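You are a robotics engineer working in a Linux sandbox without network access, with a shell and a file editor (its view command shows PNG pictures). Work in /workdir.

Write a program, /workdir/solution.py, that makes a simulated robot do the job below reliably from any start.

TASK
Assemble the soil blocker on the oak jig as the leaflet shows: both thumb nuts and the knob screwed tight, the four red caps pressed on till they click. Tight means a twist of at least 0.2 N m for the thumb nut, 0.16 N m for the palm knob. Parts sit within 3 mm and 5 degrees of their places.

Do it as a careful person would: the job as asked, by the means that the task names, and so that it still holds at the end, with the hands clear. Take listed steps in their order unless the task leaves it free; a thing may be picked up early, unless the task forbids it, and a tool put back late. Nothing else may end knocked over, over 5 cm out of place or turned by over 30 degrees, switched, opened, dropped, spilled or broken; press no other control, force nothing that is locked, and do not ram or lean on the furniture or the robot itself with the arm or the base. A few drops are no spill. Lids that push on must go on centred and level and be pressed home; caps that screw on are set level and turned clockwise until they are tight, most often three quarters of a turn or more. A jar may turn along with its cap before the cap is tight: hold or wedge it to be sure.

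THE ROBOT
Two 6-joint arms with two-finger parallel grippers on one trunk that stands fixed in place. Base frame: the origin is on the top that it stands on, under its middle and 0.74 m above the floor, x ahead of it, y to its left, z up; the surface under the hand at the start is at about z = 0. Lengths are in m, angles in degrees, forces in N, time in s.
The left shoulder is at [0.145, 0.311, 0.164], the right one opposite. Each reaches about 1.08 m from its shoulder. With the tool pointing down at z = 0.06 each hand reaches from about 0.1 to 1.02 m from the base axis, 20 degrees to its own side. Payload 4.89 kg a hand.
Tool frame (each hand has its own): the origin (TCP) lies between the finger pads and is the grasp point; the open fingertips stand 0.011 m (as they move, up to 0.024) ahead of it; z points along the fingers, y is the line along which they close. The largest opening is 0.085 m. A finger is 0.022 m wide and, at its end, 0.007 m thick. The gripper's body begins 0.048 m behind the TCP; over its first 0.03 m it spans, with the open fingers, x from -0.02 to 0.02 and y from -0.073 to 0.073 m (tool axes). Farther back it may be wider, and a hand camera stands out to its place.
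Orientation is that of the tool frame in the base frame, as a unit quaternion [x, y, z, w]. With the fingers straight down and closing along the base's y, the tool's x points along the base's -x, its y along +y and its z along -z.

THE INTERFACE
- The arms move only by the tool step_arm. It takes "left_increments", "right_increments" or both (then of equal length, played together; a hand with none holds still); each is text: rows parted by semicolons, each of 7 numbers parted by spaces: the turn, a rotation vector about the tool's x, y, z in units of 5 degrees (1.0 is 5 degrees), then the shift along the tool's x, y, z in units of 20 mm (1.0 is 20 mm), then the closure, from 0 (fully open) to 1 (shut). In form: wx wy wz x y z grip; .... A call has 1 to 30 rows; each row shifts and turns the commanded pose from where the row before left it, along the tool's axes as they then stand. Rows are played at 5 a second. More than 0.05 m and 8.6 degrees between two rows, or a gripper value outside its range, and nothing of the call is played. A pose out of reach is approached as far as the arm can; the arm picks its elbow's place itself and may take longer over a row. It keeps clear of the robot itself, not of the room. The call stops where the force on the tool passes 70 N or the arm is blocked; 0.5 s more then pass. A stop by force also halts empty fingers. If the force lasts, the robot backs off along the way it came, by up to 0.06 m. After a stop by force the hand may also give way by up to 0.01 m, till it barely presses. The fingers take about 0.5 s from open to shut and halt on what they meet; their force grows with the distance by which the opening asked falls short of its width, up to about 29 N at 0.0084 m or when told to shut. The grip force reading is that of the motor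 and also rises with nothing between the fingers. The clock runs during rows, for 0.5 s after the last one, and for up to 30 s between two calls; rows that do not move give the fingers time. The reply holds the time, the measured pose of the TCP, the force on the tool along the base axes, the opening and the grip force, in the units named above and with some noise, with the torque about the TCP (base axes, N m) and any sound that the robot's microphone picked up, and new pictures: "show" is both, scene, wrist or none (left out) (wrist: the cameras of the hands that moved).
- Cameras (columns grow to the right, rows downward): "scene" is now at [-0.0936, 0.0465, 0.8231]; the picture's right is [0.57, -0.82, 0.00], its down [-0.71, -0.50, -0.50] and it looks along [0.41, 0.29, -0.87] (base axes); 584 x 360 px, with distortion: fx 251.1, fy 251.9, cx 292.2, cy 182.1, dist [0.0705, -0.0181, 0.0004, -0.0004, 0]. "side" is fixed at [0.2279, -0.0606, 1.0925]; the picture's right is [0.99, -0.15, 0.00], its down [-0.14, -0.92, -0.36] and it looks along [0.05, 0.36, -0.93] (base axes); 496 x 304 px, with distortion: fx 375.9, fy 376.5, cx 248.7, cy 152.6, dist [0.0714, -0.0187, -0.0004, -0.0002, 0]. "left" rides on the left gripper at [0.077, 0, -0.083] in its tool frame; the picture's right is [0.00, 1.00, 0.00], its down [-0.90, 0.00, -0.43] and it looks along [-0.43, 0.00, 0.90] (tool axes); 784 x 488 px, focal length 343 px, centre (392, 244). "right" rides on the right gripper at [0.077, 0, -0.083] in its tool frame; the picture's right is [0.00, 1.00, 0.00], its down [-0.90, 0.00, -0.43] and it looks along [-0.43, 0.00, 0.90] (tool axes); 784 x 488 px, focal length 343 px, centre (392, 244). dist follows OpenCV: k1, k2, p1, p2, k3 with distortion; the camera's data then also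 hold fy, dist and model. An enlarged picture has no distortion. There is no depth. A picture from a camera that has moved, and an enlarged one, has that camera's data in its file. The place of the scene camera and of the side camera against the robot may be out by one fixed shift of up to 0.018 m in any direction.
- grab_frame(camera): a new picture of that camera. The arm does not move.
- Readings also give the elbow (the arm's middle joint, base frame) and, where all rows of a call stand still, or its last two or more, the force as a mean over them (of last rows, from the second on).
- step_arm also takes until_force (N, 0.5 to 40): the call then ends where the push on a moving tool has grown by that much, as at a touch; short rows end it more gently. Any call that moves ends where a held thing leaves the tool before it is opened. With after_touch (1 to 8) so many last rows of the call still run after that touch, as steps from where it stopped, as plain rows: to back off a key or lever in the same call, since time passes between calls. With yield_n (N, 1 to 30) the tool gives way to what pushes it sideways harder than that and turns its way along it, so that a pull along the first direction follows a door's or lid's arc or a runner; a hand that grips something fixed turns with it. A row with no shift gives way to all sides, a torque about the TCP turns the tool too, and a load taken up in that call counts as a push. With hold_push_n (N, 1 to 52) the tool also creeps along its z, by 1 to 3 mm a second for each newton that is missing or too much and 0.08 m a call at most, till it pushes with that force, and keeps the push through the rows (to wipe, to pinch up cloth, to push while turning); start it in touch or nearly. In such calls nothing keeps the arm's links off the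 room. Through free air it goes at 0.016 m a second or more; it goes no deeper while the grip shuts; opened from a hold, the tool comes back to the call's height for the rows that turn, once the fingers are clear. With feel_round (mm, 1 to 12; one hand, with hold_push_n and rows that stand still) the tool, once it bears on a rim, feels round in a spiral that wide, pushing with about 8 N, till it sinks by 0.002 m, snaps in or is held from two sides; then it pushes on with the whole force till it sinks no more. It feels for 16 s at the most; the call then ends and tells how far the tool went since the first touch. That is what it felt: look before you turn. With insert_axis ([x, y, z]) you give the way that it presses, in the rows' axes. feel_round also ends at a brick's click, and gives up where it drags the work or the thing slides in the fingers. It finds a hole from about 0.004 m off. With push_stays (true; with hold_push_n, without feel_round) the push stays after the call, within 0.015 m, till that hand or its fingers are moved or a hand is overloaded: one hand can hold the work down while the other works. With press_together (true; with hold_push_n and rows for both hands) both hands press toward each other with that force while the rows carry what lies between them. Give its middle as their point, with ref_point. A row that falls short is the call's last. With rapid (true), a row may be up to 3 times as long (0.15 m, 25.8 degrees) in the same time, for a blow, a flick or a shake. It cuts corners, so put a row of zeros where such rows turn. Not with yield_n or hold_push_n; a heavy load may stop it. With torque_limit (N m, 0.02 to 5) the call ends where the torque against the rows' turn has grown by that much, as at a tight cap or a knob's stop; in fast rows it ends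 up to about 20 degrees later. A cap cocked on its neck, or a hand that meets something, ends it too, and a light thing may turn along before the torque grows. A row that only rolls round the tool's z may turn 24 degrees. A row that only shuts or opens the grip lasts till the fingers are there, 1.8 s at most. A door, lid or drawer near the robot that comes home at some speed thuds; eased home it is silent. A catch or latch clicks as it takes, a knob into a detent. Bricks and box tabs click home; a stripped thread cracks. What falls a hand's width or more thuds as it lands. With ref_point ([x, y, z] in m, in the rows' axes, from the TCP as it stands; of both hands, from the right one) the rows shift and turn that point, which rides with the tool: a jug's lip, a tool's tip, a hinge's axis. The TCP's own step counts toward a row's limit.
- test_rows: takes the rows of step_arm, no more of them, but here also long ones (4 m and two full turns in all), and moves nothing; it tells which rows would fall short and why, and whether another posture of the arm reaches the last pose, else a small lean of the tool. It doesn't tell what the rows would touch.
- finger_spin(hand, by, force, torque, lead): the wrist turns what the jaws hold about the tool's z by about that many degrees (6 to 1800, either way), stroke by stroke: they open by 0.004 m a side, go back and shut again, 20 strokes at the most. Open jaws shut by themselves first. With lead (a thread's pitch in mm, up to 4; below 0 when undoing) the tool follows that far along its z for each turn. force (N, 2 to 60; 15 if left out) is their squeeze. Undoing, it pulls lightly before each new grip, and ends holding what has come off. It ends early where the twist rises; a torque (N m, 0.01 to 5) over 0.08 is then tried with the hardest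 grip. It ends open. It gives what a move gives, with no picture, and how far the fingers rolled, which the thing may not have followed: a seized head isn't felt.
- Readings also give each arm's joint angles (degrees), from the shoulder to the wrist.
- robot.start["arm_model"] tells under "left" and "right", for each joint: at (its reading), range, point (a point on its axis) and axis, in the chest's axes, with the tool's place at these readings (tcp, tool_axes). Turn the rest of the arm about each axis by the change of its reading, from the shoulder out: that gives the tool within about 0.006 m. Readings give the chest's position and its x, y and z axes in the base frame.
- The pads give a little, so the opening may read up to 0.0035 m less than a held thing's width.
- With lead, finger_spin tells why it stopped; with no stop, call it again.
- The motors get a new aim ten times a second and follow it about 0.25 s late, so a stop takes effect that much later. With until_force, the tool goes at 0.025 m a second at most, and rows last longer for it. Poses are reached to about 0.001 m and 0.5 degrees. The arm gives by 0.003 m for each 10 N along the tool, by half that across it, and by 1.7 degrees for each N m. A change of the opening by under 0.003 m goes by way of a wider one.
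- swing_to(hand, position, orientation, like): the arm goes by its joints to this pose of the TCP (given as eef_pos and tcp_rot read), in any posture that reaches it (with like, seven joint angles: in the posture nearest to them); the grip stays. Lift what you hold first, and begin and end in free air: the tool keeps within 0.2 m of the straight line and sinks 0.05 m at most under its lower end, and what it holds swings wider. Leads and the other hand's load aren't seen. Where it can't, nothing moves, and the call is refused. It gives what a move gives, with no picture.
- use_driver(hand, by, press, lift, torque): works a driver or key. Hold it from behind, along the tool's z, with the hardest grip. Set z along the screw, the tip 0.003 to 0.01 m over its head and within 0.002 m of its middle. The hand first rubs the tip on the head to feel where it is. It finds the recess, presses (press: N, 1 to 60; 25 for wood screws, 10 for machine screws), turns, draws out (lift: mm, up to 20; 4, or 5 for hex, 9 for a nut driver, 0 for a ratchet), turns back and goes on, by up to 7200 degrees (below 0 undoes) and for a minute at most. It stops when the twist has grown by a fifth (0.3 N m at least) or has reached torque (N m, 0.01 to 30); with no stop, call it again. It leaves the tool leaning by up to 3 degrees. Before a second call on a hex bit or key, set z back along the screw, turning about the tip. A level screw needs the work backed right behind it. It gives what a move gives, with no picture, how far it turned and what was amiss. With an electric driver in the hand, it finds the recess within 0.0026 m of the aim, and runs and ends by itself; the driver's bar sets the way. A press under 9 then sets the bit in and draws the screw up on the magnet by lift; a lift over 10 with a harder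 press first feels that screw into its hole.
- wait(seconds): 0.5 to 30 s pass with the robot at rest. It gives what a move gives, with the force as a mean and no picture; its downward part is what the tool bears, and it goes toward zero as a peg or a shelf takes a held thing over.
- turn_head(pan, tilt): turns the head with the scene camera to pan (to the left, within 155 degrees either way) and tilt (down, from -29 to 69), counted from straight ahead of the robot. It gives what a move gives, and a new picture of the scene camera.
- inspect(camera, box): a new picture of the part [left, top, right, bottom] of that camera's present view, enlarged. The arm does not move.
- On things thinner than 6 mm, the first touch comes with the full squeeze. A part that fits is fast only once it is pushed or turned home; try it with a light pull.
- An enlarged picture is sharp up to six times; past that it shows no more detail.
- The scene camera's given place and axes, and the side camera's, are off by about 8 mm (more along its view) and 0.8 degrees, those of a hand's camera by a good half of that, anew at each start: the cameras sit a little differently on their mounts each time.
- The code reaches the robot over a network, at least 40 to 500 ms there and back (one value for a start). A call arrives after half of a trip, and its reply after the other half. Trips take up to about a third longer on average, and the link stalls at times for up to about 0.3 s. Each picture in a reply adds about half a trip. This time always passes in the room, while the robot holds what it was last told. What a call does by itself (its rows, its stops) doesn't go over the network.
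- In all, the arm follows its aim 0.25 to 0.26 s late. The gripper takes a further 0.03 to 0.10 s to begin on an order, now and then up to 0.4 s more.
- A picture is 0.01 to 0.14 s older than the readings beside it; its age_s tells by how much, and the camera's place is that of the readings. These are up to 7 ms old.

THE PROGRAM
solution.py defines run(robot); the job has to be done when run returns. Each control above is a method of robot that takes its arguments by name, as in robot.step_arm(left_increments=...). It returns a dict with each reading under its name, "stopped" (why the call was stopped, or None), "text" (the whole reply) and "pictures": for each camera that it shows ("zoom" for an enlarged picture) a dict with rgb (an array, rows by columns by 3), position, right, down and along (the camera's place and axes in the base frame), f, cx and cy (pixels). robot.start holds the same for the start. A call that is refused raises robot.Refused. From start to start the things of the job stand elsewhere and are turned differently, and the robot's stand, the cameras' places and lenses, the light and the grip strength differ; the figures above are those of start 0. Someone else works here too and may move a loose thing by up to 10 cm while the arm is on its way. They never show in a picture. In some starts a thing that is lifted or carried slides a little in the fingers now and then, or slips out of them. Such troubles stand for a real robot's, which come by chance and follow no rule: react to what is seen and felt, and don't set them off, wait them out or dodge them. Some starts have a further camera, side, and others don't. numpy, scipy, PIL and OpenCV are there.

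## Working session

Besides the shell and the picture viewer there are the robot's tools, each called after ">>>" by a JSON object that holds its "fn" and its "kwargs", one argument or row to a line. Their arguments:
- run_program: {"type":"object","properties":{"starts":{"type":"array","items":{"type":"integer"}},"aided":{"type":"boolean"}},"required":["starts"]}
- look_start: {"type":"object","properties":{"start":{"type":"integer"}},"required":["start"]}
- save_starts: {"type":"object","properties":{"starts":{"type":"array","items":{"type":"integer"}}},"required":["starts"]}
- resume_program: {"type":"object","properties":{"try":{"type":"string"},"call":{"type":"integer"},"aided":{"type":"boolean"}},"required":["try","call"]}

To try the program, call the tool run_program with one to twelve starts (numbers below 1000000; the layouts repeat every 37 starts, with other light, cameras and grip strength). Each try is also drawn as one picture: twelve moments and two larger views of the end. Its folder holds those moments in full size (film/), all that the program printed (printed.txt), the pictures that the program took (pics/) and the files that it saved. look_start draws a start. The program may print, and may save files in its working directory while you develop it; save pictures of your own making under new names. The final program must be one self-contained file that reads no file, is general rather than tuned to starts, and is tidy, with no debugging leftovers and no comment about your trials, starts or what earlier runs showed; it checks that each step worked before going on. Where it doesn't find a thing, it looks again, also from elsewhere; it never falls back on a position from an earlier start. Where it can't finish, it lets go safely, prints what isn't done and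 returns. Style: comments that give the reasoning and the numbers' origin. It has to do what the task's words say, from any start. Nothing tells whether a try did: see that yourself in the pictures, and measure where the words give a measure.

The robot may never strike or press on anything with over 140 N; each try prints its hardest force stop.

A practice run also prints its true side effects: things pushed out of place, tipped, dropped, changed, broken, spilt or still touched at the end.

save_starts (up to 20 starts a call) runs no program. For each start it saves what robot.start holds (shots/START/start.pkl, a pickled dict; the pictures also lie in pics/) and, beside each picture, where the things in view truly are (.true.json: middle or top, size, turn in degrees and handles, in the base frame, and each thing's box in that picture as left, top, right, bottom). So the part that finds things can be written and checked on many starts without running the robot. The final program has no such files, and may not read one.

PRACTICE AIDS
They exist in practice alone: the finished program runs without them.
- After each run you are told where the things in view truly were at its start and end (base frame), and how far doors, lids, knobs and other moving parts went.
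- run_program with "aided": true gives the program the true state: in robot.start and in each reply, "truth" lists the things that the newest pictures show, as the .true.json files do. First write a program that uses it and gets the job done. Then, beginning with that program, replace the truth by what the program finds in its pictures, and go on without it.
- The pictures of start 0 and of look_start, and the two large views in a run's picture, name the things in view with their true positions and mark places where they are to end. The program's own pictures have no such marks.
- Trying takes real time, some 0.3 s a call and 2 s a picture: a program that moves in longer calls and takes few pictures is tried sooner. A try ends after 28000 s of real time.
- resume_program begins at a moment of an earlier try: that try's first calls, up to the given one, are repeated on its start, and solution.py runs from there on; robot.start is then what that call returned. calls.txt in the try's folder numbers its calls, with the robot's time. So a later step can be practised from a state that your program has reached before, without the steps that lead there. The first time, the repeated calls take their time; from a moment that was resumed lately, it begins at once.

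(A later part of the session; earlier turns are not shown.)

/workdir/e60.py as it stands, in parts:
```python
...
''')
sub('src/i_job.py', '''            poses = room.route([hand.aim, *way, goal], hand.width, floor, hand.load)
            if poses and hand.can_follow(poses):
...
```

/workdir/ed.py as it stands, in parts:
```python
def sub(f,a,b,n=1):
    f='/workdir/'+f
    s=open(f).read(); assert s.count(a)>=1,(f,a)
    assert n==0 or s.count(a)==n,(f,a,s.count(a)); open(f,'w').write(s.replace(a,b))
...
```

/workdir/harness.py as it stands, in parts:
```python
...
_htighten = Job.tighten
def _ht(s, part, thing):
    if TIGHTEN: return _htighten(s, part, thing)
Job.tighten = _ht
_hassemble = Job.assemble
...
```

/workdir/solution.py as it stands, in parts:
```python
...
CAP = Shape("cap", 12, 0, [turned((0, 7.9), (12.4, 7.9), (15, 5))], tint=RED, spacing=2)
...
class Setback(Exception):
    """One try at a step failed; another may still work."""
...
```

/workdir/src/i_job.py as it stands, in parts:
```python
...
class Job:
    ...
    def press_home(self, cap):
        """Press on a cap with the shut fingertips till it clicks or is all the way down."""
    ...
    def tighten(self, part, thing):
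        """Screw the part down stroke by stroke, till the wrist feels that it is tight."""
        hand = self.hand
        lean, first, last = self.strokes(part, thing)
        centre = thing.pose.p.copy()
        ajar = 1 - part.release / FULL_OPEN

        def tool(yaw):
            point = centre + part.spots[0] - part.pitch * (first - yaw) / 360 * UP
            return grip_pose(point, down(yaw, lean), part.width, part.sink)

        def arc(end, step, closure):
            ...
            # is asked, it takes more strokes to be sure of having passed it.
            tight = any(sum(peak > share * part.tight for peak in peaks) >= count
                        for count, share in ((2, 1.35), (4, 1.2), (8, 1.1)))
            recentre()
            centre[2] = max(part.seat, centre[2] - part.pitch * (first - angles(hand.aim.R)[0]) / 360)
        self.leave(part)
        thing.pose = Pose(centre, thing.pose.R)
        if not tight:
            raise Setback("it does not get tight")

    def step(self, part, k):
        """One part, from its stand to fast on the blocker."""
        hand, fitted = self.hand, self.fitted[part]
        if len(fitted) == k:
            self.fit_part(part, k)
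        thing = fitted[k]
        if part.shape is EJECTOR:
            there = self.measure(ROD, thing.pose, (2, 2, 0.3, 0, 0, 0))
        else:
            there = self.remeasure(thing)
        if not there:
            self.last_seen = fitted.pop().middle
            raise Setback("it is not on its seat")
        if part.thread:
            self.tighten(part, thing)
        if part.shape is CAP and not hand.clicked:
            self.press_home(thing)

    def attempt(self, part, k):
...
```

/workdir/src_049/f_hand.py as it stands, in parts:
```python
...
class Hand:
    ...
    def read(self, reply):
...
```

```bash
cd /workdir && cat src/c_camera.py src/e_scan.py
```

```text
# ------------------------------------------------------------------ camera
# The hand camera in the tool frame, from the robot's data sheet.
CAMERA = Pose([0.0769, 0.0, -0.0827],
              np.array([[0, 1, 0], [-0.9025, 0, -0.4307], [-0.4307, 0, 0.9025]]).T)
PICTURE, FOCAL_LENGTH = np.array([784.0, 488.0]), 343.0


def mount_pose(mount):
    return Pose(mount[3:], Rot.from_rotvec(mount[:3]).as_matrix())


class View:
    """A hand-camera picture, with the errors of the camera's data taken out of its pose."""

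    def __init__(self, picture, opening, mount, bias):
        u, _, vt = np.linalg.svd(np.array([picture[k] for k in ("right", "down", "along")]).T)
        self.given = Pose(picture["position"], u @ vt)
        self.correct(mount, bias)
        self.fingers = fingers(round(opening, 3))
        self.f = picture["f"]
        self.c = np.array([picture["cx"], picture["cy"]]) - 0.5  # to array indices
        self.rgb = np.ascontiguousarray(picture["rgb"])
        # Log brightness makes an edge's strength independent of the lighting;
        # the offset keeps the grain in dark places from counting as edges.
        self.levels = [np.log(self.rgb.astype(np.float32) + 12)]
        for _ in range(4):
            self.levels.append(cv2.pyrDown(self.levels[-1]))

    def correct(self, mount, bias):
        """The mount's error turns with the hand; the bias is a shift in the base's axes."""
        nominal = self.given.shifted(-bias)
        pose = nominal @ mount_pose(mount)
        self.tool, self.p, self.R = nominal @ CAMERA.inv(), pose.p, pose.R

    def depth(self, points):
        return (points - self.p) @ self.R[:, 2]

    def project(self, points):
        d = (points - self.p) @ self.R
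        return self.c + self.f * d[..., :2] / np.maximum(d[..., 2:], 1e-4)

    def ray(self, pixels):
        n = (pixels - self.c) / self.f
        return unit(np.concatenate([n, np.ones_like(n[..., :1])], -1) @ self.R.T)

    def inside(self, pixels, margin=4):
        rows, columns = self.rgb.shape[:2]
        u, v = pixels[..., 0], pixels[..., 1]
        return (u > margin) & (u < columns - 1 - margin) & (v > margin) & (v < rows - 1 - margin)

    def shows(self, points):
        """Which points are in the picture and not behind a finger."""
        local = self.tool.inv()
        seen = self.inside(self.project(points))
        for piece in self.fingers:
            seen &= ~piece.hides(local.carry(points), local.carry(self.p))
        return seen

    def covered(self, things=()):
        """A mask of the pixels that show the fingers or one of the things."""
        mask = np.zeros(self.rgb.shape[:2], np.uint8)
        for pose, solids in [(self.tool, self.fingers)] + [(t.pose, t.shape.solids) for t in things]:
            for piece in solids:
                corners = pose.carry(piece.hull.points)
                depth = self.depth(corners)[:, None] - 0.01
                ahead = depth[:, 0] > 0
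                if ahead.any():  # what is behind the lens is cut off
                    share = depth[ahead, None] / (depth[ahead, None] - depth[~ahead])
                    cuts = corners[ahead, None] + share * (corners[~ahead] - corners[ahead, None])
                    outline = self.project(np.vstack([corners[ahead], *cuts])).astype(np.int32)
                    cv2.fillConvexPoly(mask, cv2.convexHull(outline), 1)
        return mask

    def on_fingers(self, pixels):
        """Which of a 2-D array of pixels show the fingers."""
        q = np.clip(pixels, -10, 5000).astype(np.float32)
        return cv2.remap(self.covered(), q[..., 0], q[..., 1], cv2.INTER_NEAREST) > 0

    def sample(self, pixels, level=0):
        """Log colour at a 2-D array of pixels; each level is twice as blurred."""
        q = np.clip(pixels / 2 ** level, -10, 5000).astype(np.float32)
        return cv2.remap(self.levels[level], q[..., 0], q[..., 1], cv2.INTER_LINEAR,
                         borderMode=cv2.BORDER_REPLICATE)


def calibrate_mount(views):
    """Find how the camera sits on the hand: (turn, shift) in its own axes.

    Rays to one speck of wood grain from two poses meet only if the mount is
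    right, so their miss is minimised over all matched specks.
    """
    sift = cv2.SIFT_create(nfeatures=2500, contrastThreshold=0.01, enable_precise_upscale=True)
    specks = []
    for view in views:
        grey = cv2.cvtColor(view.rgb, cv2.COLOR_RGB2GRAY)
        mask = np.full(grey.shape, 255, np.uint8)
        mask[295:, :300] = mask[295:, 485:] = 0  # the open fingers
        keys, marks = sift.detectAndCompute(grey, mask)
        pixels = np.array([k.pt for k in keys])
        specks.append((unit(np.c_[(pixels - view.c) / view.f, np.ones(len(keys))]), marks))
    pairs = []
    for i, j in itertools.combinations(range(len(views)), 2):
        for a, b in cv2.BFMatcher().knnMatch(specks[i][1], specks[j][1], k=2):
            if a.distance < 0.75 * b.distance:
                pairs.append([i, j, *specks[i][0][a.queryIdx], *specks[j][0][a.trainIdx]])
    pairs = np.array(pairs)
    axes, places = np.array([v.R for v in views]), np.array([v.p for v in views])

    def rays(mount, which, local):
        k = which.astype(int)
        turned = local @ Rot.from_rotvec(mount[:3]).as_matrix().T
        return places[k] + axes[k] @ mount[3:], np.einsum("nij,nj->ni", axes[k], turned)

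    def meet(mount):
        p, a = rays(mount, pairs[:, 0], pairs[:, 2:5])
        q, b = rays(mount, pairs[:, 1], pairs[:, 5:8])
        n = np.cross(a, b)
        sine = np.maximum(np.linalg.norm(n, axis=1), 1e-6)
        s, t = ((np.cross(q - p, d) * n).sum(1) / sine ** 2 for d in (b, a))
        miss = ((q - p) * n).sum(1) / sine / np.hypot(s, t) * views[0].f
        return miss, p + s[:, None] * a, sine

    # An uncorrected mount misses by under 15 px; the work lies near the bench.
    mount = np.zeros(6)
    miss, points, sine = meet(mount)
    pairs = pairs[(abs(miss) < 15) & (sine > 0.1) & (abs(points[:, 2] - 0.1) < 0.18)]
    for scale in (4.0, 1.5, 0.4):
        mount = least_squares(lambda m: meet(m)[0], mount, loss="cauchy", f_scale=scale,
                              x_scale=1e-3).x
    miss, points, _ = meet(mount)
    # That leaves 1 or 2 mm of doubt along the tool. But the robot stands on the
    # bench, so the level that most specks lie on has to come out as z = 0.
    heights = points[abs(miss) < 0.7, 2]
    heights = heights[abs(heights) < 0.006]
    level = max(heights, key=lambda z: (abs(heights - z) < 0.001).sum())
    mount[3:] += np.median(heights[abs(heights - level) < 0.002]) * CAMERA.R[2]
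    return mount


# --------------------------------------------------------------- searching
BENCH = np.array([(0.03, 0.72), (-0.15, 0.72)])  # the part of it that is searched: x, y
VOXEL = 0.003
SPACE = (*(np.ptp(BENCH, axis=1) / VOXEL).astype(int), 70)  # voxels, up to the rods' tips
# Weights of the log colour that pass 1 where it is too grey, too dark, too red
# or too yellow for wood. Shadows and grain stay under half of that.
NOT_WOOD = np.array([(-4.5, 0, 4.5), (-1, -0.5, 0.33), (2, -2, 0), (-1.7, 5, -3.3)], np.float32)
MARGIN = np.ones((9, 9))  # pixels round a known thing that may still be part of it


def directions(vectors, shape):
    """Edge directions as complex numbers. Without a tint it is not known which
    side is brighter, so the angle is doubled to make opposite ones agree."""
    z = vectors[..., 0] + 1j * vectors[..., 1]
    return z if shape.tint is not None else z * z / np.maximum(abs(z), 1e-9)


def level_off(edges):
    """Edge strengths that are near 1 for a part's edge and near 0 for wood grain."""
    return edges * abs(edges) / (abs(edges) ** 2 + 0.048 ** 2)


def edge_map(shape, views, area, height, cell):
    """Edges in a level plane over `area`, averaged over the views.

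    Edges that really are at this height fall together; others smear out.
    """
    x, y = np.meshgrid(*(np.arange(low, high, cell, dtype=np.float32) for low, high in area),
                       indexing="ij")
    points = np.dstack([x, y, np.full_like(x, height)])
    total, count = np.zeros(x.shape, np.complex64), np.zeros(x.shape, np.float32)
    for view in views:
        pixels = view.project(points)
        seen = view.inside(pixels) & ~view.on_fingers(pixels)
        if not seen.any():
            continue
        blur = np.log2(cell * view.f / np.median(view.depth(points[seen])))
        colour = cv2.GaussianBlur(view.sample(pixels, int(np.clip(blur, 0, 4))), (0, 0), 0.7)
        signal = colour if shape.tint is None else -(colour @ shape.tint)[..., None]
        total += seen * level_off(directions(np.stack(np.gradient(signal, axis=(0, 1)), -1), shape).mean(-1))
        count += seen
    return points, total / np.maximum(count, 2)


def scan(shape, lie, views, area, keep):
    """The `keep` likeliest poses in `area`, for a part that lies like the pose
    `lie` but for a shift along the bench and a turn about the vertical."""
    upright = lie.tilt < 1
    middle = lie.at(*shape.middle)
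    height = lie.p[2] + shape.level if upright else middle[2]
    cell = np.clip(shape.size / 130, 0.001, 0.002)
    border = shape.size / 2 + 0.01
    points, edges = edge_map(shape, views, [(a - border, b + border) for a, b in area], height, cell)
    places, _, outward, _ = shape.edges_from(lie.inv().carry(middle + UP))
    places, outward = lie.carry(places) - middle * [1, 1, 0], outward @ lie.R.T
    near = abs(places[:, 2] - height) < (0.004 if upright else 0.015)
    places, outward = places[near], unit(outward[near, :2])
    half = int(np.linalg.norm(places[:, :2], axis=1).max() / cell) + 2
    period = np.radians(shape.period if upright else 360)
    channels = [cv2.GaussianBlur(part.astype(np.float32), (0, 0), 0.8) for part in (edges.real, edges.imag)]
    best, best_yaw = np.full(edges.shape, -1.0), np.zeros(edges.shape)
    # Steps of the turn that move the part's far end by a cell and a half.
    for yaw in np.arange(0, max(period, 1e-6), 1.5 / half):
        turn = spin(yaw)[:2, :2]
        stencil = np.zeros((2 * half + 1, 2 * half + 1), np.complex64)
        cells = np.round(places[:, :2] @ turn.T / cell).astype(int) + half
        np.add.at(stencil, tuple(cells.T), directions(outward @ turn.T, shape) / len(cells))
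        score = sum(cv2.filter2D(channel, -1, part.copy(), borderType=cv2.BORDER_CONSTANT)
                    for channel, part in zip(channels, (stencil.real, stencil.imag)))
        best_yaw[score > best] = yaw
        best = np.maximum(best, score)
    inner = int(border / cell)
    best[:inner] = best[-inner:] = best[:, :inner] = best[:, -inner:] = -1
    peaks = np.argwhere((best == cv2.dilate(best, np.ones((13, 13)))) & (best > 0.08))
    peaks = sorted(map(tuple, peaks), key=lambda k: -best[k])[:keep]
    centred = lie.shifted(-middle * [1, 1, 0])
    return [(best[k], Pose(points[k] * [1, 1, 0], spin(best_yaw[k])) @ centred) for k in peaks]


class Streaks:
    """Straight edges in several views, at four degrees of blur."""

    def __init__(self, views):
        self.views, self.fields = views, []
        for view in views:
            colour = cv2.GaussianBlur(view.levels[0], (0, 0), 0.8)
            edges = level_off(directions(np.stack(np.gradient(colour, axis=(1, 0)), -1), ROD).mean(-1))
            edges *= 1 - cv2.dilate(view.covered(), MARGIN)
            self.fields.append([np.dstack([edges.real, edges.imag]).astype(np.float32)])
            for _ in range(3):
                self.fields[-1].append(cv2.pyrDown(self.fields[-1][-1]))

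    def merit(self, middles, ways, length, radius, blur):
        """How well the views show both sides of rods with these middles and directions."""
        middle, way = (np.broadcast_to(a, middles.shape).reshape(-1, 1, 3) for a in (middles, ways))
        points, total = middle + length * np.linspace(-0.5, 0.5, 9)[:, None] * way, 0
        for view, field in zip(self.views, self.fields):
            level = int(np.clip(np.log2(blur * view.f / np.median(abs(view.depth(middle)))), 0, 3))
            across = -directions(unit(view.project(middle + 0.01 * way) - view.project(middle)), ROD)
            beside, sides = radius * unit(np.cross(way, middle - view.p)), []
            for side in (points + beside, points - beside):
                q = (view.project(side) / 2 ** level).clip(-10, 5000).astype(np.float32)
                edges = cv2.remap(field[level], q[..., 0], q[..., 1], cv2.INTER_LINEAR)
                sides.append((edges[..., 0] * across.real + edges[..., 1] * across.imag).mean(1))
            total = total + np.sqrt(np.minimum(*sides).clip(0))
        return total.reshape(middles.shape[:-1])

    def rods(self, lump):
        """The two likeliest ejector's rods through the lump: random ones are moved about till they fit."""
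        def merit(middles, ways, blur):
            # The plate holds the rod's middle 13 mm over the bench, unlike a crack in the wood.
            lowest = np.maximum(0.002 + 0.06 * abs(ways[..., 2]), 0.011)
            return self.merit(middles, ways, 0.12, 0.00395, blur) * (middles[..., 2] > lowest)

        random, count = np.random.default_rng(0), 200
        ways = unit(random.normal(size=(100 * count, 3)))
        middles = random.choice(lump, len(ways)) + random.uniform(0, 0.07, (len(ways), 1)) * ways
        best = np.argsort(-merit(middles, ways, 0.006))[:count]
        for spread in np.geomspace(0.006, 0.0005, 20):
            sizes = np.linspace(0, spread, 16)[:, None, None]
            shift, slide, turn = sizes * random.normal(size=(3, 16, count, 3))
            middles = middles[best] + shift + 3 * slide[..., :1] * ways[best]
            ways = unit(ways[best] + turn / 0.06)
            merits = merit(middles, ways, spread)
            best = merits.argmax(0), np.arange(count)
        order = np.argsort(-merits[best])
        middles, ways = middles[best][order], ways[best][order]
        second = np.argmax(np.linalg.norm(np.cross(middles - middles[0], ways[0]), axis=1) > 0.012)
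        return [(middles[k], ways[k]) for k in {0, second}]

    def ejectors(self, lump):
        """Poses for an ejector, whose steel mirrors the wood so that the lump is only a piece
        of it. Its rod is found first, then its plate's four edges at either end."""
        slides, rolls = np.arange(0.04, 0.095, 0.001), np.radians(np.arange(0, 360, 3))
        for (middle, way), end in itertools.product(self.rods(lump), (1, -1)):
            axes = Rot.align_vectors([end * way], [UP])[0].as_matrix()
            outward = np.outer(np.cos(rolls), axes[:, 0]) + np.outer(np.sin(rolls), axes[:, 1])
            centres = middle - np.outer(slides, axes[:, 2])
            sides = centres[:, None] + 0.02325 * outward
            merits = self.merit(sides, np.cross(outward, way), 0.04, 0, 0.002)
            merits[sides[..., 2] - 0.02325 * abs(np.cross(outward, way)[:, 2]) < -0.003] = -100
            slide, roll = divmod(merits.reshape(len(slides), 4, -1).sum(1).argmax(), len(rolls) // 4)
            yield Pose(centres[slide] - 0.011 * axes[:, 2], axes @ spin(rolls[roll]))


class Backdrop:
    """The bench as it was first seen, against which a fallen part stands out by its colour."""

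    def __init__(self, views, things):
        self.wood = np.median(np.vstack([view.levels[0][view.covered(things) == 0][::20] for view in views])
                              @ NOT_WOOD.T, axis=0)
        seen, odd = np.zeros((2, *SPACE[:2]), np.uint8)
        for view in views:
            seen |= self.layer(1 - view.covered(), view, 0)
            odd |= self.layer(self.not_wood(view) & (1 - cv2.dilate(view.covered(things), MARGIN)), view, 0)
        odd = cv2.dilate(cv2.morphologyEx(odd, cv2.MORPH_OPEN, np.ones((3, 3))), np.ones((3, 3)))
        row, column = ((ARM_BASE[:2] - BENCH[:, 0]) / VOXEL).astype(int)
        cv2.circle(odd, (int(column), int(row)), int(0.09 / VOXEL), 1, -1)  # the arm's foot mirrors the wood
        self.plain = seen & (1 - odd)

    def plain_under(self, points):
        cells = np.round((points[:, :2] - BENCH[:, 0]) / VOXEL).astype(int)
        return ((cells >= 0) & (cells < SPACE[:2])).all() and self.plain[tuple(cells.T)].all()

    def not_wood(self, view):
        signals = cv2.GaussianBlur(view.levels[0], (0, 0), 0.8) @ NOT_WOOD.T - self.wood
        return cv2.dilate((signals.max(-1) > 1).astype(np.uint8), np.ones((3, 3)))

    def to_picture(self, view, level):
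        """The homography from a layer of voxels to the view's pixels."""
        lens = np.array([[view.f, 0, view.c[0]], [0, view.f, view.c[1]], [0, 0, 1]])
        corner = [*BENCH[:, 0], level * VOXEL] - view.p
        return lens @ view.R.T @ np.c_[[0, VOXEL, 0], [VOXEL, 0, 0], corner]

    def layer(self, mask, view, level):
        return cv2.warpPerspective(mask, self.to_picture(view, level), SPACE[1::-1],
                                   flags=cv2.INTER_NEAREST | cv2.WARP_INVERSE_MAP)

    def evidence(self, view, things):
        """Where the view ought to show plain wood, 1 if it does and 2 if not; elsewhere 0."""
        free = cv2.warpPerspective(self.plain, self.to_picture(view, 0), view.rgb.shape[1::-1])
        return (free & (1 - cv2.dilate(view.covered(things), MARGIN))) * (1 + self.not_wood(view))

    def lumps(self, views, things):
        """The points of each lump of voxels where the views agree on something unknown."""
        hits, misses = np.zeros((2, *SPACE), np.uint8)
        for view in views:
            evidence = self.evidence(view, things)
            for k in range(SPACE[2]):
                layer = self.layer(evidence, view, k + 0.5)
                hits[..., k] += layer == 2
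                misses[..., k] += layer == 1
        filled = (hits >= 2) & (hits >= 4 * misses)
        labels, count = ndimage.label(ndimage.binary_dilation(filled, iterations=2))
        points = [*BENCH[:, 0], VOXEL / 2] + VOXEL * np.argwhere(filled)
        found = [points[labels[filled] == k + 1] for k in range(count)]
        # A cap fills about 100 voxels. What floats in the air is a link of the arm.
        return [lump for lump in found if len(lump) >= 30
                and (lump[:, 2].min() < 0.03 or any(t.gap(lump).min() < 0.015 for t in things))]

    def fill(self, lump, shape, lies, views, things):
        """For each of the lies, the pose near it in which the shape's outline best
        stays within the lump's in all views. Random poses are bred for that."""
        maps = []
        for view in views:
            evidence = self.evidence(view, things)
            outside = cv2.distanceTransform((evidence < 2).astype(np.uint8), cv2.DIST_L2, 3)
            outside *= view.depth(lump.mean(0)) / view.f / MM
            maps.append(np.where(evidence == 0, outside.clip(0, 4), outside.clip(0, 8)).astype(np.float32))
        random, count, found = np.random.default_rng(0), 1500, []
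        skin = random.choice(shape.skin, 80) - shape.middle
        for lie in lies:
            yaws = random.uniform(0, 2 * np.pi, count)
            turns = Rot.from_rotvec(np.outer(yaws, UP)) * Rot.from_matrix(lie.R)
            middles = random.choice(lump, count) - turns.apply(random.choice(skin, count))
            for spread in np.geomspace(0.012, 0.0005, 20):
                points = middles[:, None] + skin @ turns.as_matrix().transpose(0, 2, 1)
                clearance = points[..., 2].min(1)
                rise = np.outer(np.maximum(-clearance, 0), UP)
                points, middles = points + rise[:, None], middles + rise
                cost = 20 * clearance.clip(0)  # things tend to lie low
                for view, costs in zip(views, maps):
                    q = view.project(points).clip(-10, 5000).astype(np.float32)
                    cost += cv2.remap(costs, q[..., 0], q[..., 1], cv2.INTER_NEAREST,
                                      borderValue=4).mean(1) / len(views)
                best = np.repeat(np.argsort(cost)[:count // 10], 10)
                pose = Pose(middles[best[0]], turns[best[0]].as_matrix()) @ Pose(-shape.middle)
                shift, turn = spread * random.normal(size=(2, count, 3)) * random.uniform(size=(count, 1))
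                middles, turns = middles[best] + shift, Rot.from_rotvec(3 * turn / shape.size) * turns[best]
            found.append(pose)
        return found
```

```bash
cd /workdir && python - <<'EOF'
import glob,re
n=0;tot=0
for f in sorted(glob.glob('runs/0*/log.txt')):
    L=open(f).read().splitlines()
    if any('HARNESS' in l for l in L): continue
    tot+= sum('close_in' in l and 'fit' in l for l in L)
    for i,l in enumerate(L):
        if 'fit close_in' in l and i+1<len(L) and 'search' in L[i+1]:
            nxt=[x for x in L[i+1:i+14] if "-> ['" in x or "-> [" in x]
            print(f.split('/')[1], l[13:110], '|', nxt[0][13:90] if nxt else '')
print(tot)
EOF
```

```text
033_start0    fit close_in guide bar v98 q0.39 [316.9 463.8  10.8] y88.5 t13.6 d[ 1.  -0.1 -0. ] true [321.  |    -> ['[318.4 463.9  10.5] y89.9 t4.7']
035_start8    fit close_in thumb nut v40 q0.10 [261.7 130.    8.3] y0.3 t0.0 d[-0.2 -5.8  0. ] true [260. 10 |    -> ['[260.8 105.5   8.6] y0.1 t1.5', '[261.8  72.1   8.3] y0.0 t0.0']
036_start1 ]   fit close_in cap v89 q0.00 [273.5 191.    8.4] y1.2 t0.0 d[0. 0. 0.] true [272. 128.  16.] fo | ]   -> ['[176.9 179.9   8.3] y-1.1 t0.0', '[272.9 127.1   8.4] y5.6 t0.0']
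049_start55    fit close_in knob v99 q0.52 [136.6 100.7   1.3] y-5.7 t0.0 d[-0.6 -0.4 -0. ]  |    -> ['[136.  100.8  -1.5] y-0.9 t0.0']
485
```

```bash
cd /workdir && python - <<'EOF'
from ed import *
sub('src/i_job.py','''        """Screw the part down stroke by stroke, till the wrist feels that it is tight."""
''','''        """Screw the part down stroke by stroke, till the wrist feels that it is tight.
        Returns the largest twist that it took."""
''')
sub('src/i_job.py','''            raise Setback("it does not get tight")
''','''            raise Setback("it does not get tight")
        return max(peaks)
''')
sub('src/i_job.py','''            self.tighten(part, thing)
        if part.shape is CAP and not hand.clicked:
            self.press_home(thing)
''','''            twist = self.tighten(part, thing)
            print(f"{part.shape.name} {k + 1}: tight at {twist:.2f} N m")
        if part.shape is CAP:
            if not hand.clicked:
                self.press_home(thing)
            print(f"cap {k + 1}: {'clicked' if hand.clicked else 'pressed all the way down'}")
''')
sub('harness.py','''    if TIGHTEN: return _htighten(s, part, thing)
''','''    return _htighten(s, part, thing) if TIGHTEN else 0
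''')
EOF
./mk.sh; awk 'length>110{print FILENAME": "FNR": "length}' solution.py; python - <<'EOF'
import ast,re,collections
s=open('/workdir/solution.py').read(); t=ast.parse(s)
names=collections.Counter(re.findall(r'[A-Za-z_][A-Za-z_0-9]*',s))
for n in ast.walk(t):
    if isinstance(n,(ast.FunctionDef,ast.ClassDef)) and names[n.name]<2 and not n.name.startswith('__'): print('unused',n.name)
    if isinstance(n,ast.Name) and isinstance(n.ctx,ast.Store) and names[n.id]<2: print('unused var',n.id)
print(len(s.splitlines()), [w for w in ('open(','truth','pickle','trial','start ','run ') if w in s])
EOF
grep -n "start \|run " solution.py | grep "#\|\"\"\"" ; rm -rf src_050; cp -r src src_050; md5sum solution.py
```

```text
unused run
1974 ['start ']
48da082817889435aac8d95b58dc934e  solution.py
```

>>> {"fn": "run_program", "kwargs": {
  "starts": [20,21,22,23,24,25],
  "aided": false
}}

```text
start 20: the program ran to its end; ended at 1726 s after 971 calls; force stops 0; side effects: none; picture: runs/050_start20/film.png
truly, at the start (base frame, m): four-cell mould middle [0.535, 0.509, 0.053], turned -100.0 degrees; guide bar middle [0.355, 0.482, 0.019], turned -91.0 degrees; press bar middle [0.415, 0.48, 0.025], turned -91.0 degrees; ejector middle [0.49, 0.32, 0.077], turned -94.0 degrees; spring middle [0.342, 0.216, 0.041], turned 76.0 degrees; ejector middle [0.57, 0.315, 0.077], turned -94.0 degrees; spring middle [0.326, 0.154, 0.041], turned 76.0 degrees; ejector middle [0.485, 0.24, 0.077], turned -94.0 degrees; spring middle [0.397, 0.202, 0.041], turned 76.0 degrees; ejector middle [0.565, 0.235, 0.077], turned -94.0 degrees; spring middle [0.381, 0.14, 0.041], turned 76.0 degrees; push cap middle [0.231, 0.244, 0.016], turned 76.0 degrees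; push cap middle [0.215, 0.182, 0.016], turned 76.0 degrees; push cap middle [0.286, 0.23, 0.016], turned 76.0 degrees; push cap middle [0.271, 0.168, 0.016], turned 76.0 degrees; thumb nut middle [0.176, 0.258, 0.015], turned 76.0 degrees
truly, at the end (base frame, m): four-cell mould middle [0.263, 0.471, 0.073], turned -91.0 degrees; guide bar middle [0.263, 0.471, 0.11], turned -91.0 degrees; press bar middle [0.263, 0.471, 0.191], turned 89.0 degrees; ejector middle [0.263, 0.548, 0.129], turned -91.0 degrees; spring middle [0.262, 0.445, 0.147], turned 75.0 degrees; ejector middle [0.262, 0.446, 0.129], turned -91.0 degrees; spring middle [0.263, 0.548, 0.148], turned 88.0 degrees; ejector middle [0.264, 0.497, 0.129], turned -90.0 degrees; spring middle [0.264, 0.497, 0.147], turned 76.0 degrees; ejector middle [0.263, 0.394, 0.129], turned 179.0 degrees; spring middle [0.263, 0.394, 0.148], turned 62.0 degrees; push cap middle [0.264, 0.497, 0.199], turned 36.0 degrees; push cap middle [0.262, 0.394, 0.199], turned 71.0 degrees; push cap middle [0.263, 0.548, 0.199], turned 85.0 degrees; push cap middle [0.262, 0.446, 0.199], turned 20.0 degrees; thumb nut middle [0.261, 0.351, 0.122], turned 61.0 degrees
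thumb nut 1: tight at 0.41 N m
thumb nut 2: tight at 0.39 N m
cap 1: clicked
cap 2: clicked
cap 3: it slipped from the fingers
cap 3: clicked
cap 4: clicked
knob 1: tight at 0.30 N m

start 21: the program ran to its end; ended at 2099 s after 991 calls; force stops 0; side effects: none; picture: runs/050_start21/film.png
truly, at the start (base frame, m): four-cell mould middle [0.503, 0.507, 0.053], turned -91.0 degrees; guide bar middle [0.354, 0.465, 0.019], turned -87.0 degrees; press bar middle [0.414, 0.468, 0.025], turned -87.0 degrees; ejector middle [0.468, 0.316, 0.077], turned -88.0 degrees; spring middle [0.436, 0.145, 0.041], turned 88.0 degrees; ejector middle [0.548, 0.318, 0.077], turned -88.0 degrees; spring middle [0.433, 0.081, 0.041], turned 88.0 degrees; ejector middle [0.47, 0.236, 0.077], turned -88.0 degrees; spring middle [0.493, 0.142, 0.041], turned 88.0 degrees; ejector middle [0.55, 0.238, 0.077], turned -88.0 degrees; spring middle [0.49, 0.078, 0.041], turned 88.0 degrees; push cap middle [0.322, 0.15, 0.016], turned 88.0 degrees; push cap middle [0.32, 0.086, 0.016], turned 88.0 degrees; push cap middle [0.379, 0.147, 0.016], turned 88.0 degrees; push cap middle [0.376, 0.083, 0.016], turned 88.0 degrees; thumb nut middle [0.265, 0.152, 0.015], turned 88.0 degrees
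truly, at the end (base frame, m): four-cell mould middle [0.264, 0.469, 0.073], turned -90.0 degrees; guide bar middle [0.264, 0.47, 0.11], turned -90.0 degrees; press bar middle [0.264, 0.47, 0.191], turned 90.0 degrees; ejector middle [0.263, 0.547, 0.129], turned -90.0 degrees; spring middle [0.264, 0.496, 0.148], turned 37.0 degrees; ejector middle [0.264, 0.496, 0.129], turned -90.0 degrees; spring middle [0.265, 0.394, 0.147], turned 67.0 degrees; ejector middle [0.264, 0.444, 0.129], turned -90.0 degrees; spring middle [0.262, 0.444, 0.147], turned 127.0 degrees; ejector middle [0.264, 0.393, 0.129], turned -90.0 degrees; spring middle [0.262, 0.547, 0.148], turned 146.0 degrees; push cap middle [0.264, 0.496, 0.199], turned 27.0 degrees; push cap middle [0.264, 0.393, 0.199], turned 87.0 degrees; push cap middle [0.264, 0.444, 0.199], turned 127.0 degrees; push cap middle [0.263, 0.547, 0.199], turned 87.0 degrees; thumb nut middle [0.263, 0.349, 0.122], turned 55.0 degrees
thumb nut 1: tight at 0.45 N m
thumb nut 2: tight at 0.38 N m
cap 1: clicked
cap 2: clicked
cap 3: clicked
cap 4: clicked
knob 1: tight at 0.29 N m

start 22: the program ran to its end; ended at 1652 s after 982 calls; force stops 0; side effects: none; picture: runs/050_start22/film.png
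truly, at the start (base frame, m): four-cell mould middle [0.542, 0.523, 0.053], turned -93.0 degrees; guide bar middle [0.376, 0.509, 0.019], turned -106.0 degrees; press bar middle [0.434, 0.492, 0.025], turned -106.0 degrees; ejector middle [0.429, 0.313, 0.077], turned -88.0 degrees; spring middle [0.399, 0.13, 0.041], turned 90.0 degrees; ejector middle [0.509, 0.315, 0.077], turned -88.0 degrees; spring middle [0.399, 0.066, 0.041], turned 90.0 degrees; ejector middle [0.431, 0.233, 0.077], turned -88.0 degrees; spring middle [0.456, 0.13, 0.041], turned 90.0 degrees; ejector middle [0.511, 0.235, 0.077], turned -88.0 degrees; spring middle [0.456, 0.066, 0.041], turned 90.0 degrees; push cap middle [0.285, 0.13, 0.016], turned 90.0 degrees; push cap middle [0.285, 0.066, 0.016], turned 90.0 degrees; push cap middle [0.342, 0.13, 0.016], turned 90.0 degrees; push cap middle [0.342, 0.066, 0.016], turned 90.0 degrees; thumb nut middle [0.228, 0.131, 0.015], turned 90.0 degrees
truly, at the end (base frame, m): four-cell mould middle [0.263, 0.469, 0.073], turned -91.0 degrees; guide bar middle [0.264, 0.469, 0.11], turned -90.0 degrees; press bar middle [0.263, 0.47, 0.191], turned 89.0 degrees; ejector middle [0.263, 0.546, 0.129], turned -90.0 degrees; spring middle [0.263, 0.444, 0.147], turned 121.0 degrees; ejector middle [0.263, 0.496, 0.129], turned -91.0 degrees; spring middle [0.263, 0.496, 0.147], turned 105.0 degrees; ejector middle [0.264, 0.445, 0.129], turned -90.0 degrees; spring middle [0.262, 0.393, 0.148], turned 55.0 degrees; ejector middle [0.263, 0.393, 0.129], turned -91.0 degrees; spring middle [0.263, 0.546, 0.148], turned 90.0 degrees; push cap middle [0.264, 0.546, 0.199], turned 90.0 degrees; push cap middle [0.262, 0.393, 0.199], turned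 100.0 degrees; push cap middle [0.263, 0.496, 0.199], turned 40.0 degrees; push cap middle [0.264, 0.445, 0.199], turned 80.0 degrees; thumb nut middle [0.262, 0.349, 0.122], turned 35.0 degrees
thumb nut 1: tight at 0.33 N m
thumb nut 2: tight at 0.42 N m
cap 1: clicked
cap 2: clicked
cap 3: clicked
cap 4: clicked
knob 1: tight at 0.29 N m

start 23: the program ran to its end; ended at 1904 s after 929 calls; force stops 0; side effects: none; picture: runs/050_start23/film.png
truly, at the start (base frame, m): four-cell mould middle [0.5, 0.521, 0.053], turned -94.0 degrees; guide bar middle [0.352, 0.491, 0.019], turned -88.0 degrees; press bar middle [0.412, 0.493, 0.025], turned -88.0 degrees; ejector middle [0.462, 0.306, 0.077], turned -83.0 degrees; spring middle [0.317, 0.161, 0.041], turned 68.0 degrees; ejector middle [0.541, 0.316, 0.077], turned -83.0 degrees; spring middle [0.293, 0.102, 0.041], turned 68.0 degrees; ejector middle [0.472, 0.227, 0.077], turned -83.0 degrees; spring middle [0.37, 0.14, 0.041], turned 68.0 degrees; ejector middle [0.552, 0.237, 0.077], turned -83.0 degrees; spring middle [0.346, 0.081, 0.041], turned 68.0 degrees; push cap middle [0.212, 0.204, 0.016], turned 68.0 degrees; push cap middle [0.187, 0.145, 0.016], turned 68.0 degrees; push cap middle [0.264, 0.183, 0.016], turned 68.0 degrees; push cap middle [0.24, 0.124, 0.016], turned 68.0 degrees; thumb nut middle [0.159, 0.226, 0.015], turned 68.0 degrees
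truly, at the end (base frame, m): four-cell mould middle [0.263, 0.469, 0.073], turned -91.0 degrees; guide bar middle [0.263, 0.47, 0.11], turned -91.0 degrees; press bar middle [0.262, 0.469, 0.191], turned 90.0 degrees; ejector middle [0.263, 0.546, 0.129], turned -91.0 degrees; spring middle [0.262, 0.393, 0.148], turned 46.0 degrees; ejector middle [0.263, 0.495, 0.129], turned -90.0 degrees; spring middle [0.263, 0.495, 0.147], turned 70.0 degrees; ejector middle [0.263, 0.444, 0.129], turned -90.0 degrees; spring middle [0.264, 0.444, 0.148], turned 72.0 degrees; ejector middle [0.262, 0.392, 0.129], turned -90.0 degrees; spring middle [0.262, 0.547, 0.147], turned 83.0 degrees; push cap middle [0.263, 0.444, 0.199], turned 97.0 degrees; push cap middle [0.263, 0.546, 0.199], turned -3.0 degrees; push cap middle [0.262, 0.392, 0.199], turned 67.0 degrees; push cap middle [0.263, 0.495, 0.199], turned 18.0 degrees; thumb nut middle [0.262, 0.349, 0.122], turned 38.0 degrees
thumb nut 1: tight at 0.29 N m
thumb nut 2: tight at 0.36 N m
cap 1: clicked
cap 2: clicked
cap 3: clicked
cap 4: clicked
knob 1: tight at 0.32 N m

start 24: the program ran to its end; ended at 1664 s after 883 calls; force stops 0; side effects: none; picture: runs/050_start24/film.png
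truly, at the start (base frame, m): four-cell mould middle [0.532, 0.523, 0.053], turned -96.0 degrees; guide bar middle [0.377, 0.489, 0.019], turned -87.0 degrees; press bar middle [0.437, 0.493, 0.025], turned -87.0 degrees; ejector middle [0.505, 0.304, 0.077], turned -91.0 degrees; spring middle [0.291, 0.249, 0.041], turned 86.0 degrees; ejector middle [0.585, 0.303, 0.077], turned -91.0 degrees; spring middle [0.286, 0.186, 0.041], turned 86.0 degrees; ejector middle [0.503, 0.224, 0.077], turned -91.0 degrees; spring middle [0.348, 0.245, 0.041], turned 86.0 degrees; ejector middle [0.583, 0.223, 0.077], turned -91.0 degrees; spring middle [0.343, 0.181, 0.041], turned 86.0 degrees; push cap middle [0.172, 0.194, 0.016], turned 86.0 degrees; push cap middle [0.234, 0.254, 0.016], turned 86.0 degrees; thumb nut middle [0.12, 0.262, 0.015], turned 86.0 degrees; thumb nut middle [0.116, 0.198, 0.015], turned 86.0 degrees; palm knob middle [0.245, -0.029, 0.023], turned 81.0 degrees
truly, at the end (base frame, m): four-cell mould middle [0.263, 0.47, 0.073], turned -91.0 degrees; guide bar middle [0.263, 0.47, 0.11], turned -91.0 degrees; press bar middle [0.263, 0.47, 0.191], turned 90.0 degrees; ejector middle [0.263, 0.495, 0.129], turned -90.0 degrees; spring middle [0.263, 0.495, 0.148], turned 74.0 degrees; ejector middle [0.263, 0.547, 0.129], turned 179.0 degrees; spring middle [0.262, 0.548, 0.148], turned 89.0 degrees; ejector middle [0.263, 0.445, 0.129], turned -90.0 degrees; spring middle [0.264, 0.393, 0.147], turned 62.0 degrees; ejector middle [0.263, 0.393, 0.129], turned 179.0 degrees; spring middle [0.264, 0.445, 0.148], turned 87.0 degrees; push cap middle [0.263, 0.393, 0.199], turned 85.0 degrees; push cap middle [0.263, 0.495, 0.199], turned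 56.0 degrees; push cap middle [0.263, 0.445, 0.199], turned 126.0 degrees; push cap middle [0.263, 0.547, 0.199], turned 72.0 degrees; thumb nut middle [0.265, 0.59, 0.122], turned 87.0 degrees
thumb nut 1: tight at 0.39 N m
thumb nut 2: tight at 0.44 N m
cap 1: clicked
cap 2: clicked
cap 3: clicked
cap 4: clicked
knob 1: tight at 0.30 N m

start 25: the program ran to its end; ended at 1767 s after 1006 calls; force stops 0; side effects: none; picture: runs/050_start25/film.png
truly, at the start (base frame, m): four-cell mould middle [0.537, 0.517, 0.053], turned -70.0 degrees; guide bar middle [0.356, 0.48, 0.019], turned -90.0 degrees; press bar middle [0.416, 0.481, 0.025], turned -90.0 degrees; ejector middle [0.464, 0.319, 0.077], turned -90.0 degrees; spring middle [0.372, 0.132, 0.041], turned 90.0 degrees; ejector middle [0.544, 0.319, 0.077], turned -90.0 degrees; spring middle [0.372, 0.068, 0.041], turned 90.0 degrees; ejector middle [0.463, 0.239, 0.077], turned -90.0 degrees; spring middle [0.429, 0.133, 0.041], turned 90.0 degrees; ejector middle [0.543, 0.239, 0.077], turned -90.0 degrees; spring middle [0.429, 0.069, 0.041], turned 90.0 degrees; push cap middle [0.258, 0.132, 0.016], turned 90.0 degrees; push cap middle [0.258, 0.068, 0.016], turned 90.0 degrees; push cap middle [0.315, 0.132, 0.016], turned 90.0 degrees; push cap middle [0.315, 0.068, 0.016], turned 90.0 degrees; thumb nut middle [0.201, 0.131, 0.015], turned 90.0 degrees
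truly, at the end (base frame, m): four-cell mould middle [0.263, 0.469, 0.073], turned -91.0 degrees; guide bar middle [0.263, 0.469, 0.11], turned -90.0 degrees; press bar middle [0.263, 0.471, 0.191], turned 89.0 degrees; ejector middle [0.263, 0.547, 0.129], turned -91.0 degrees; spring middle [0.263, 0.393, 0.148], turned 88.0 degrees; ejector middle [0.264, 0.496, 0.129], turned -90.0 degrees; spring middle [0.264, 0.496, 0.148], turned 40.0 degrees; ejector middle [0.263, 0.445, 0.129], turned -90.0 degrees; spring middle [0.264, 0.444, 0.147], turned 32.0 degrees; ejector middle [0.263, 0.393, 0.129], turned -91.0 degrees; spring middle [0.262, 0.547, 0.148], turned 29.0 degrees; push cap middle [0.263, 0.445, 0.199], turned 130.0 degrees; push cap middle [0.263, 0.547, 0.199], turned 19.0 degrees; push cap middle [0.263, 0.393, 0.199], turned 113.0 degrees; push cap middle [0.264, 0.496, 0.199], turned 60.0 degrees; thumb nut middle [0.264, 0.589, 0.122], turned 59.0 degrees
thumb nut 1: tight at 0.35 N m
thumb nut 2: tight at 0.35 N m
cap 1: clicked
cap 2: clicked
cap 3: clicked
cap 4: clicked
knob 1: tight at 0.26 N m
```

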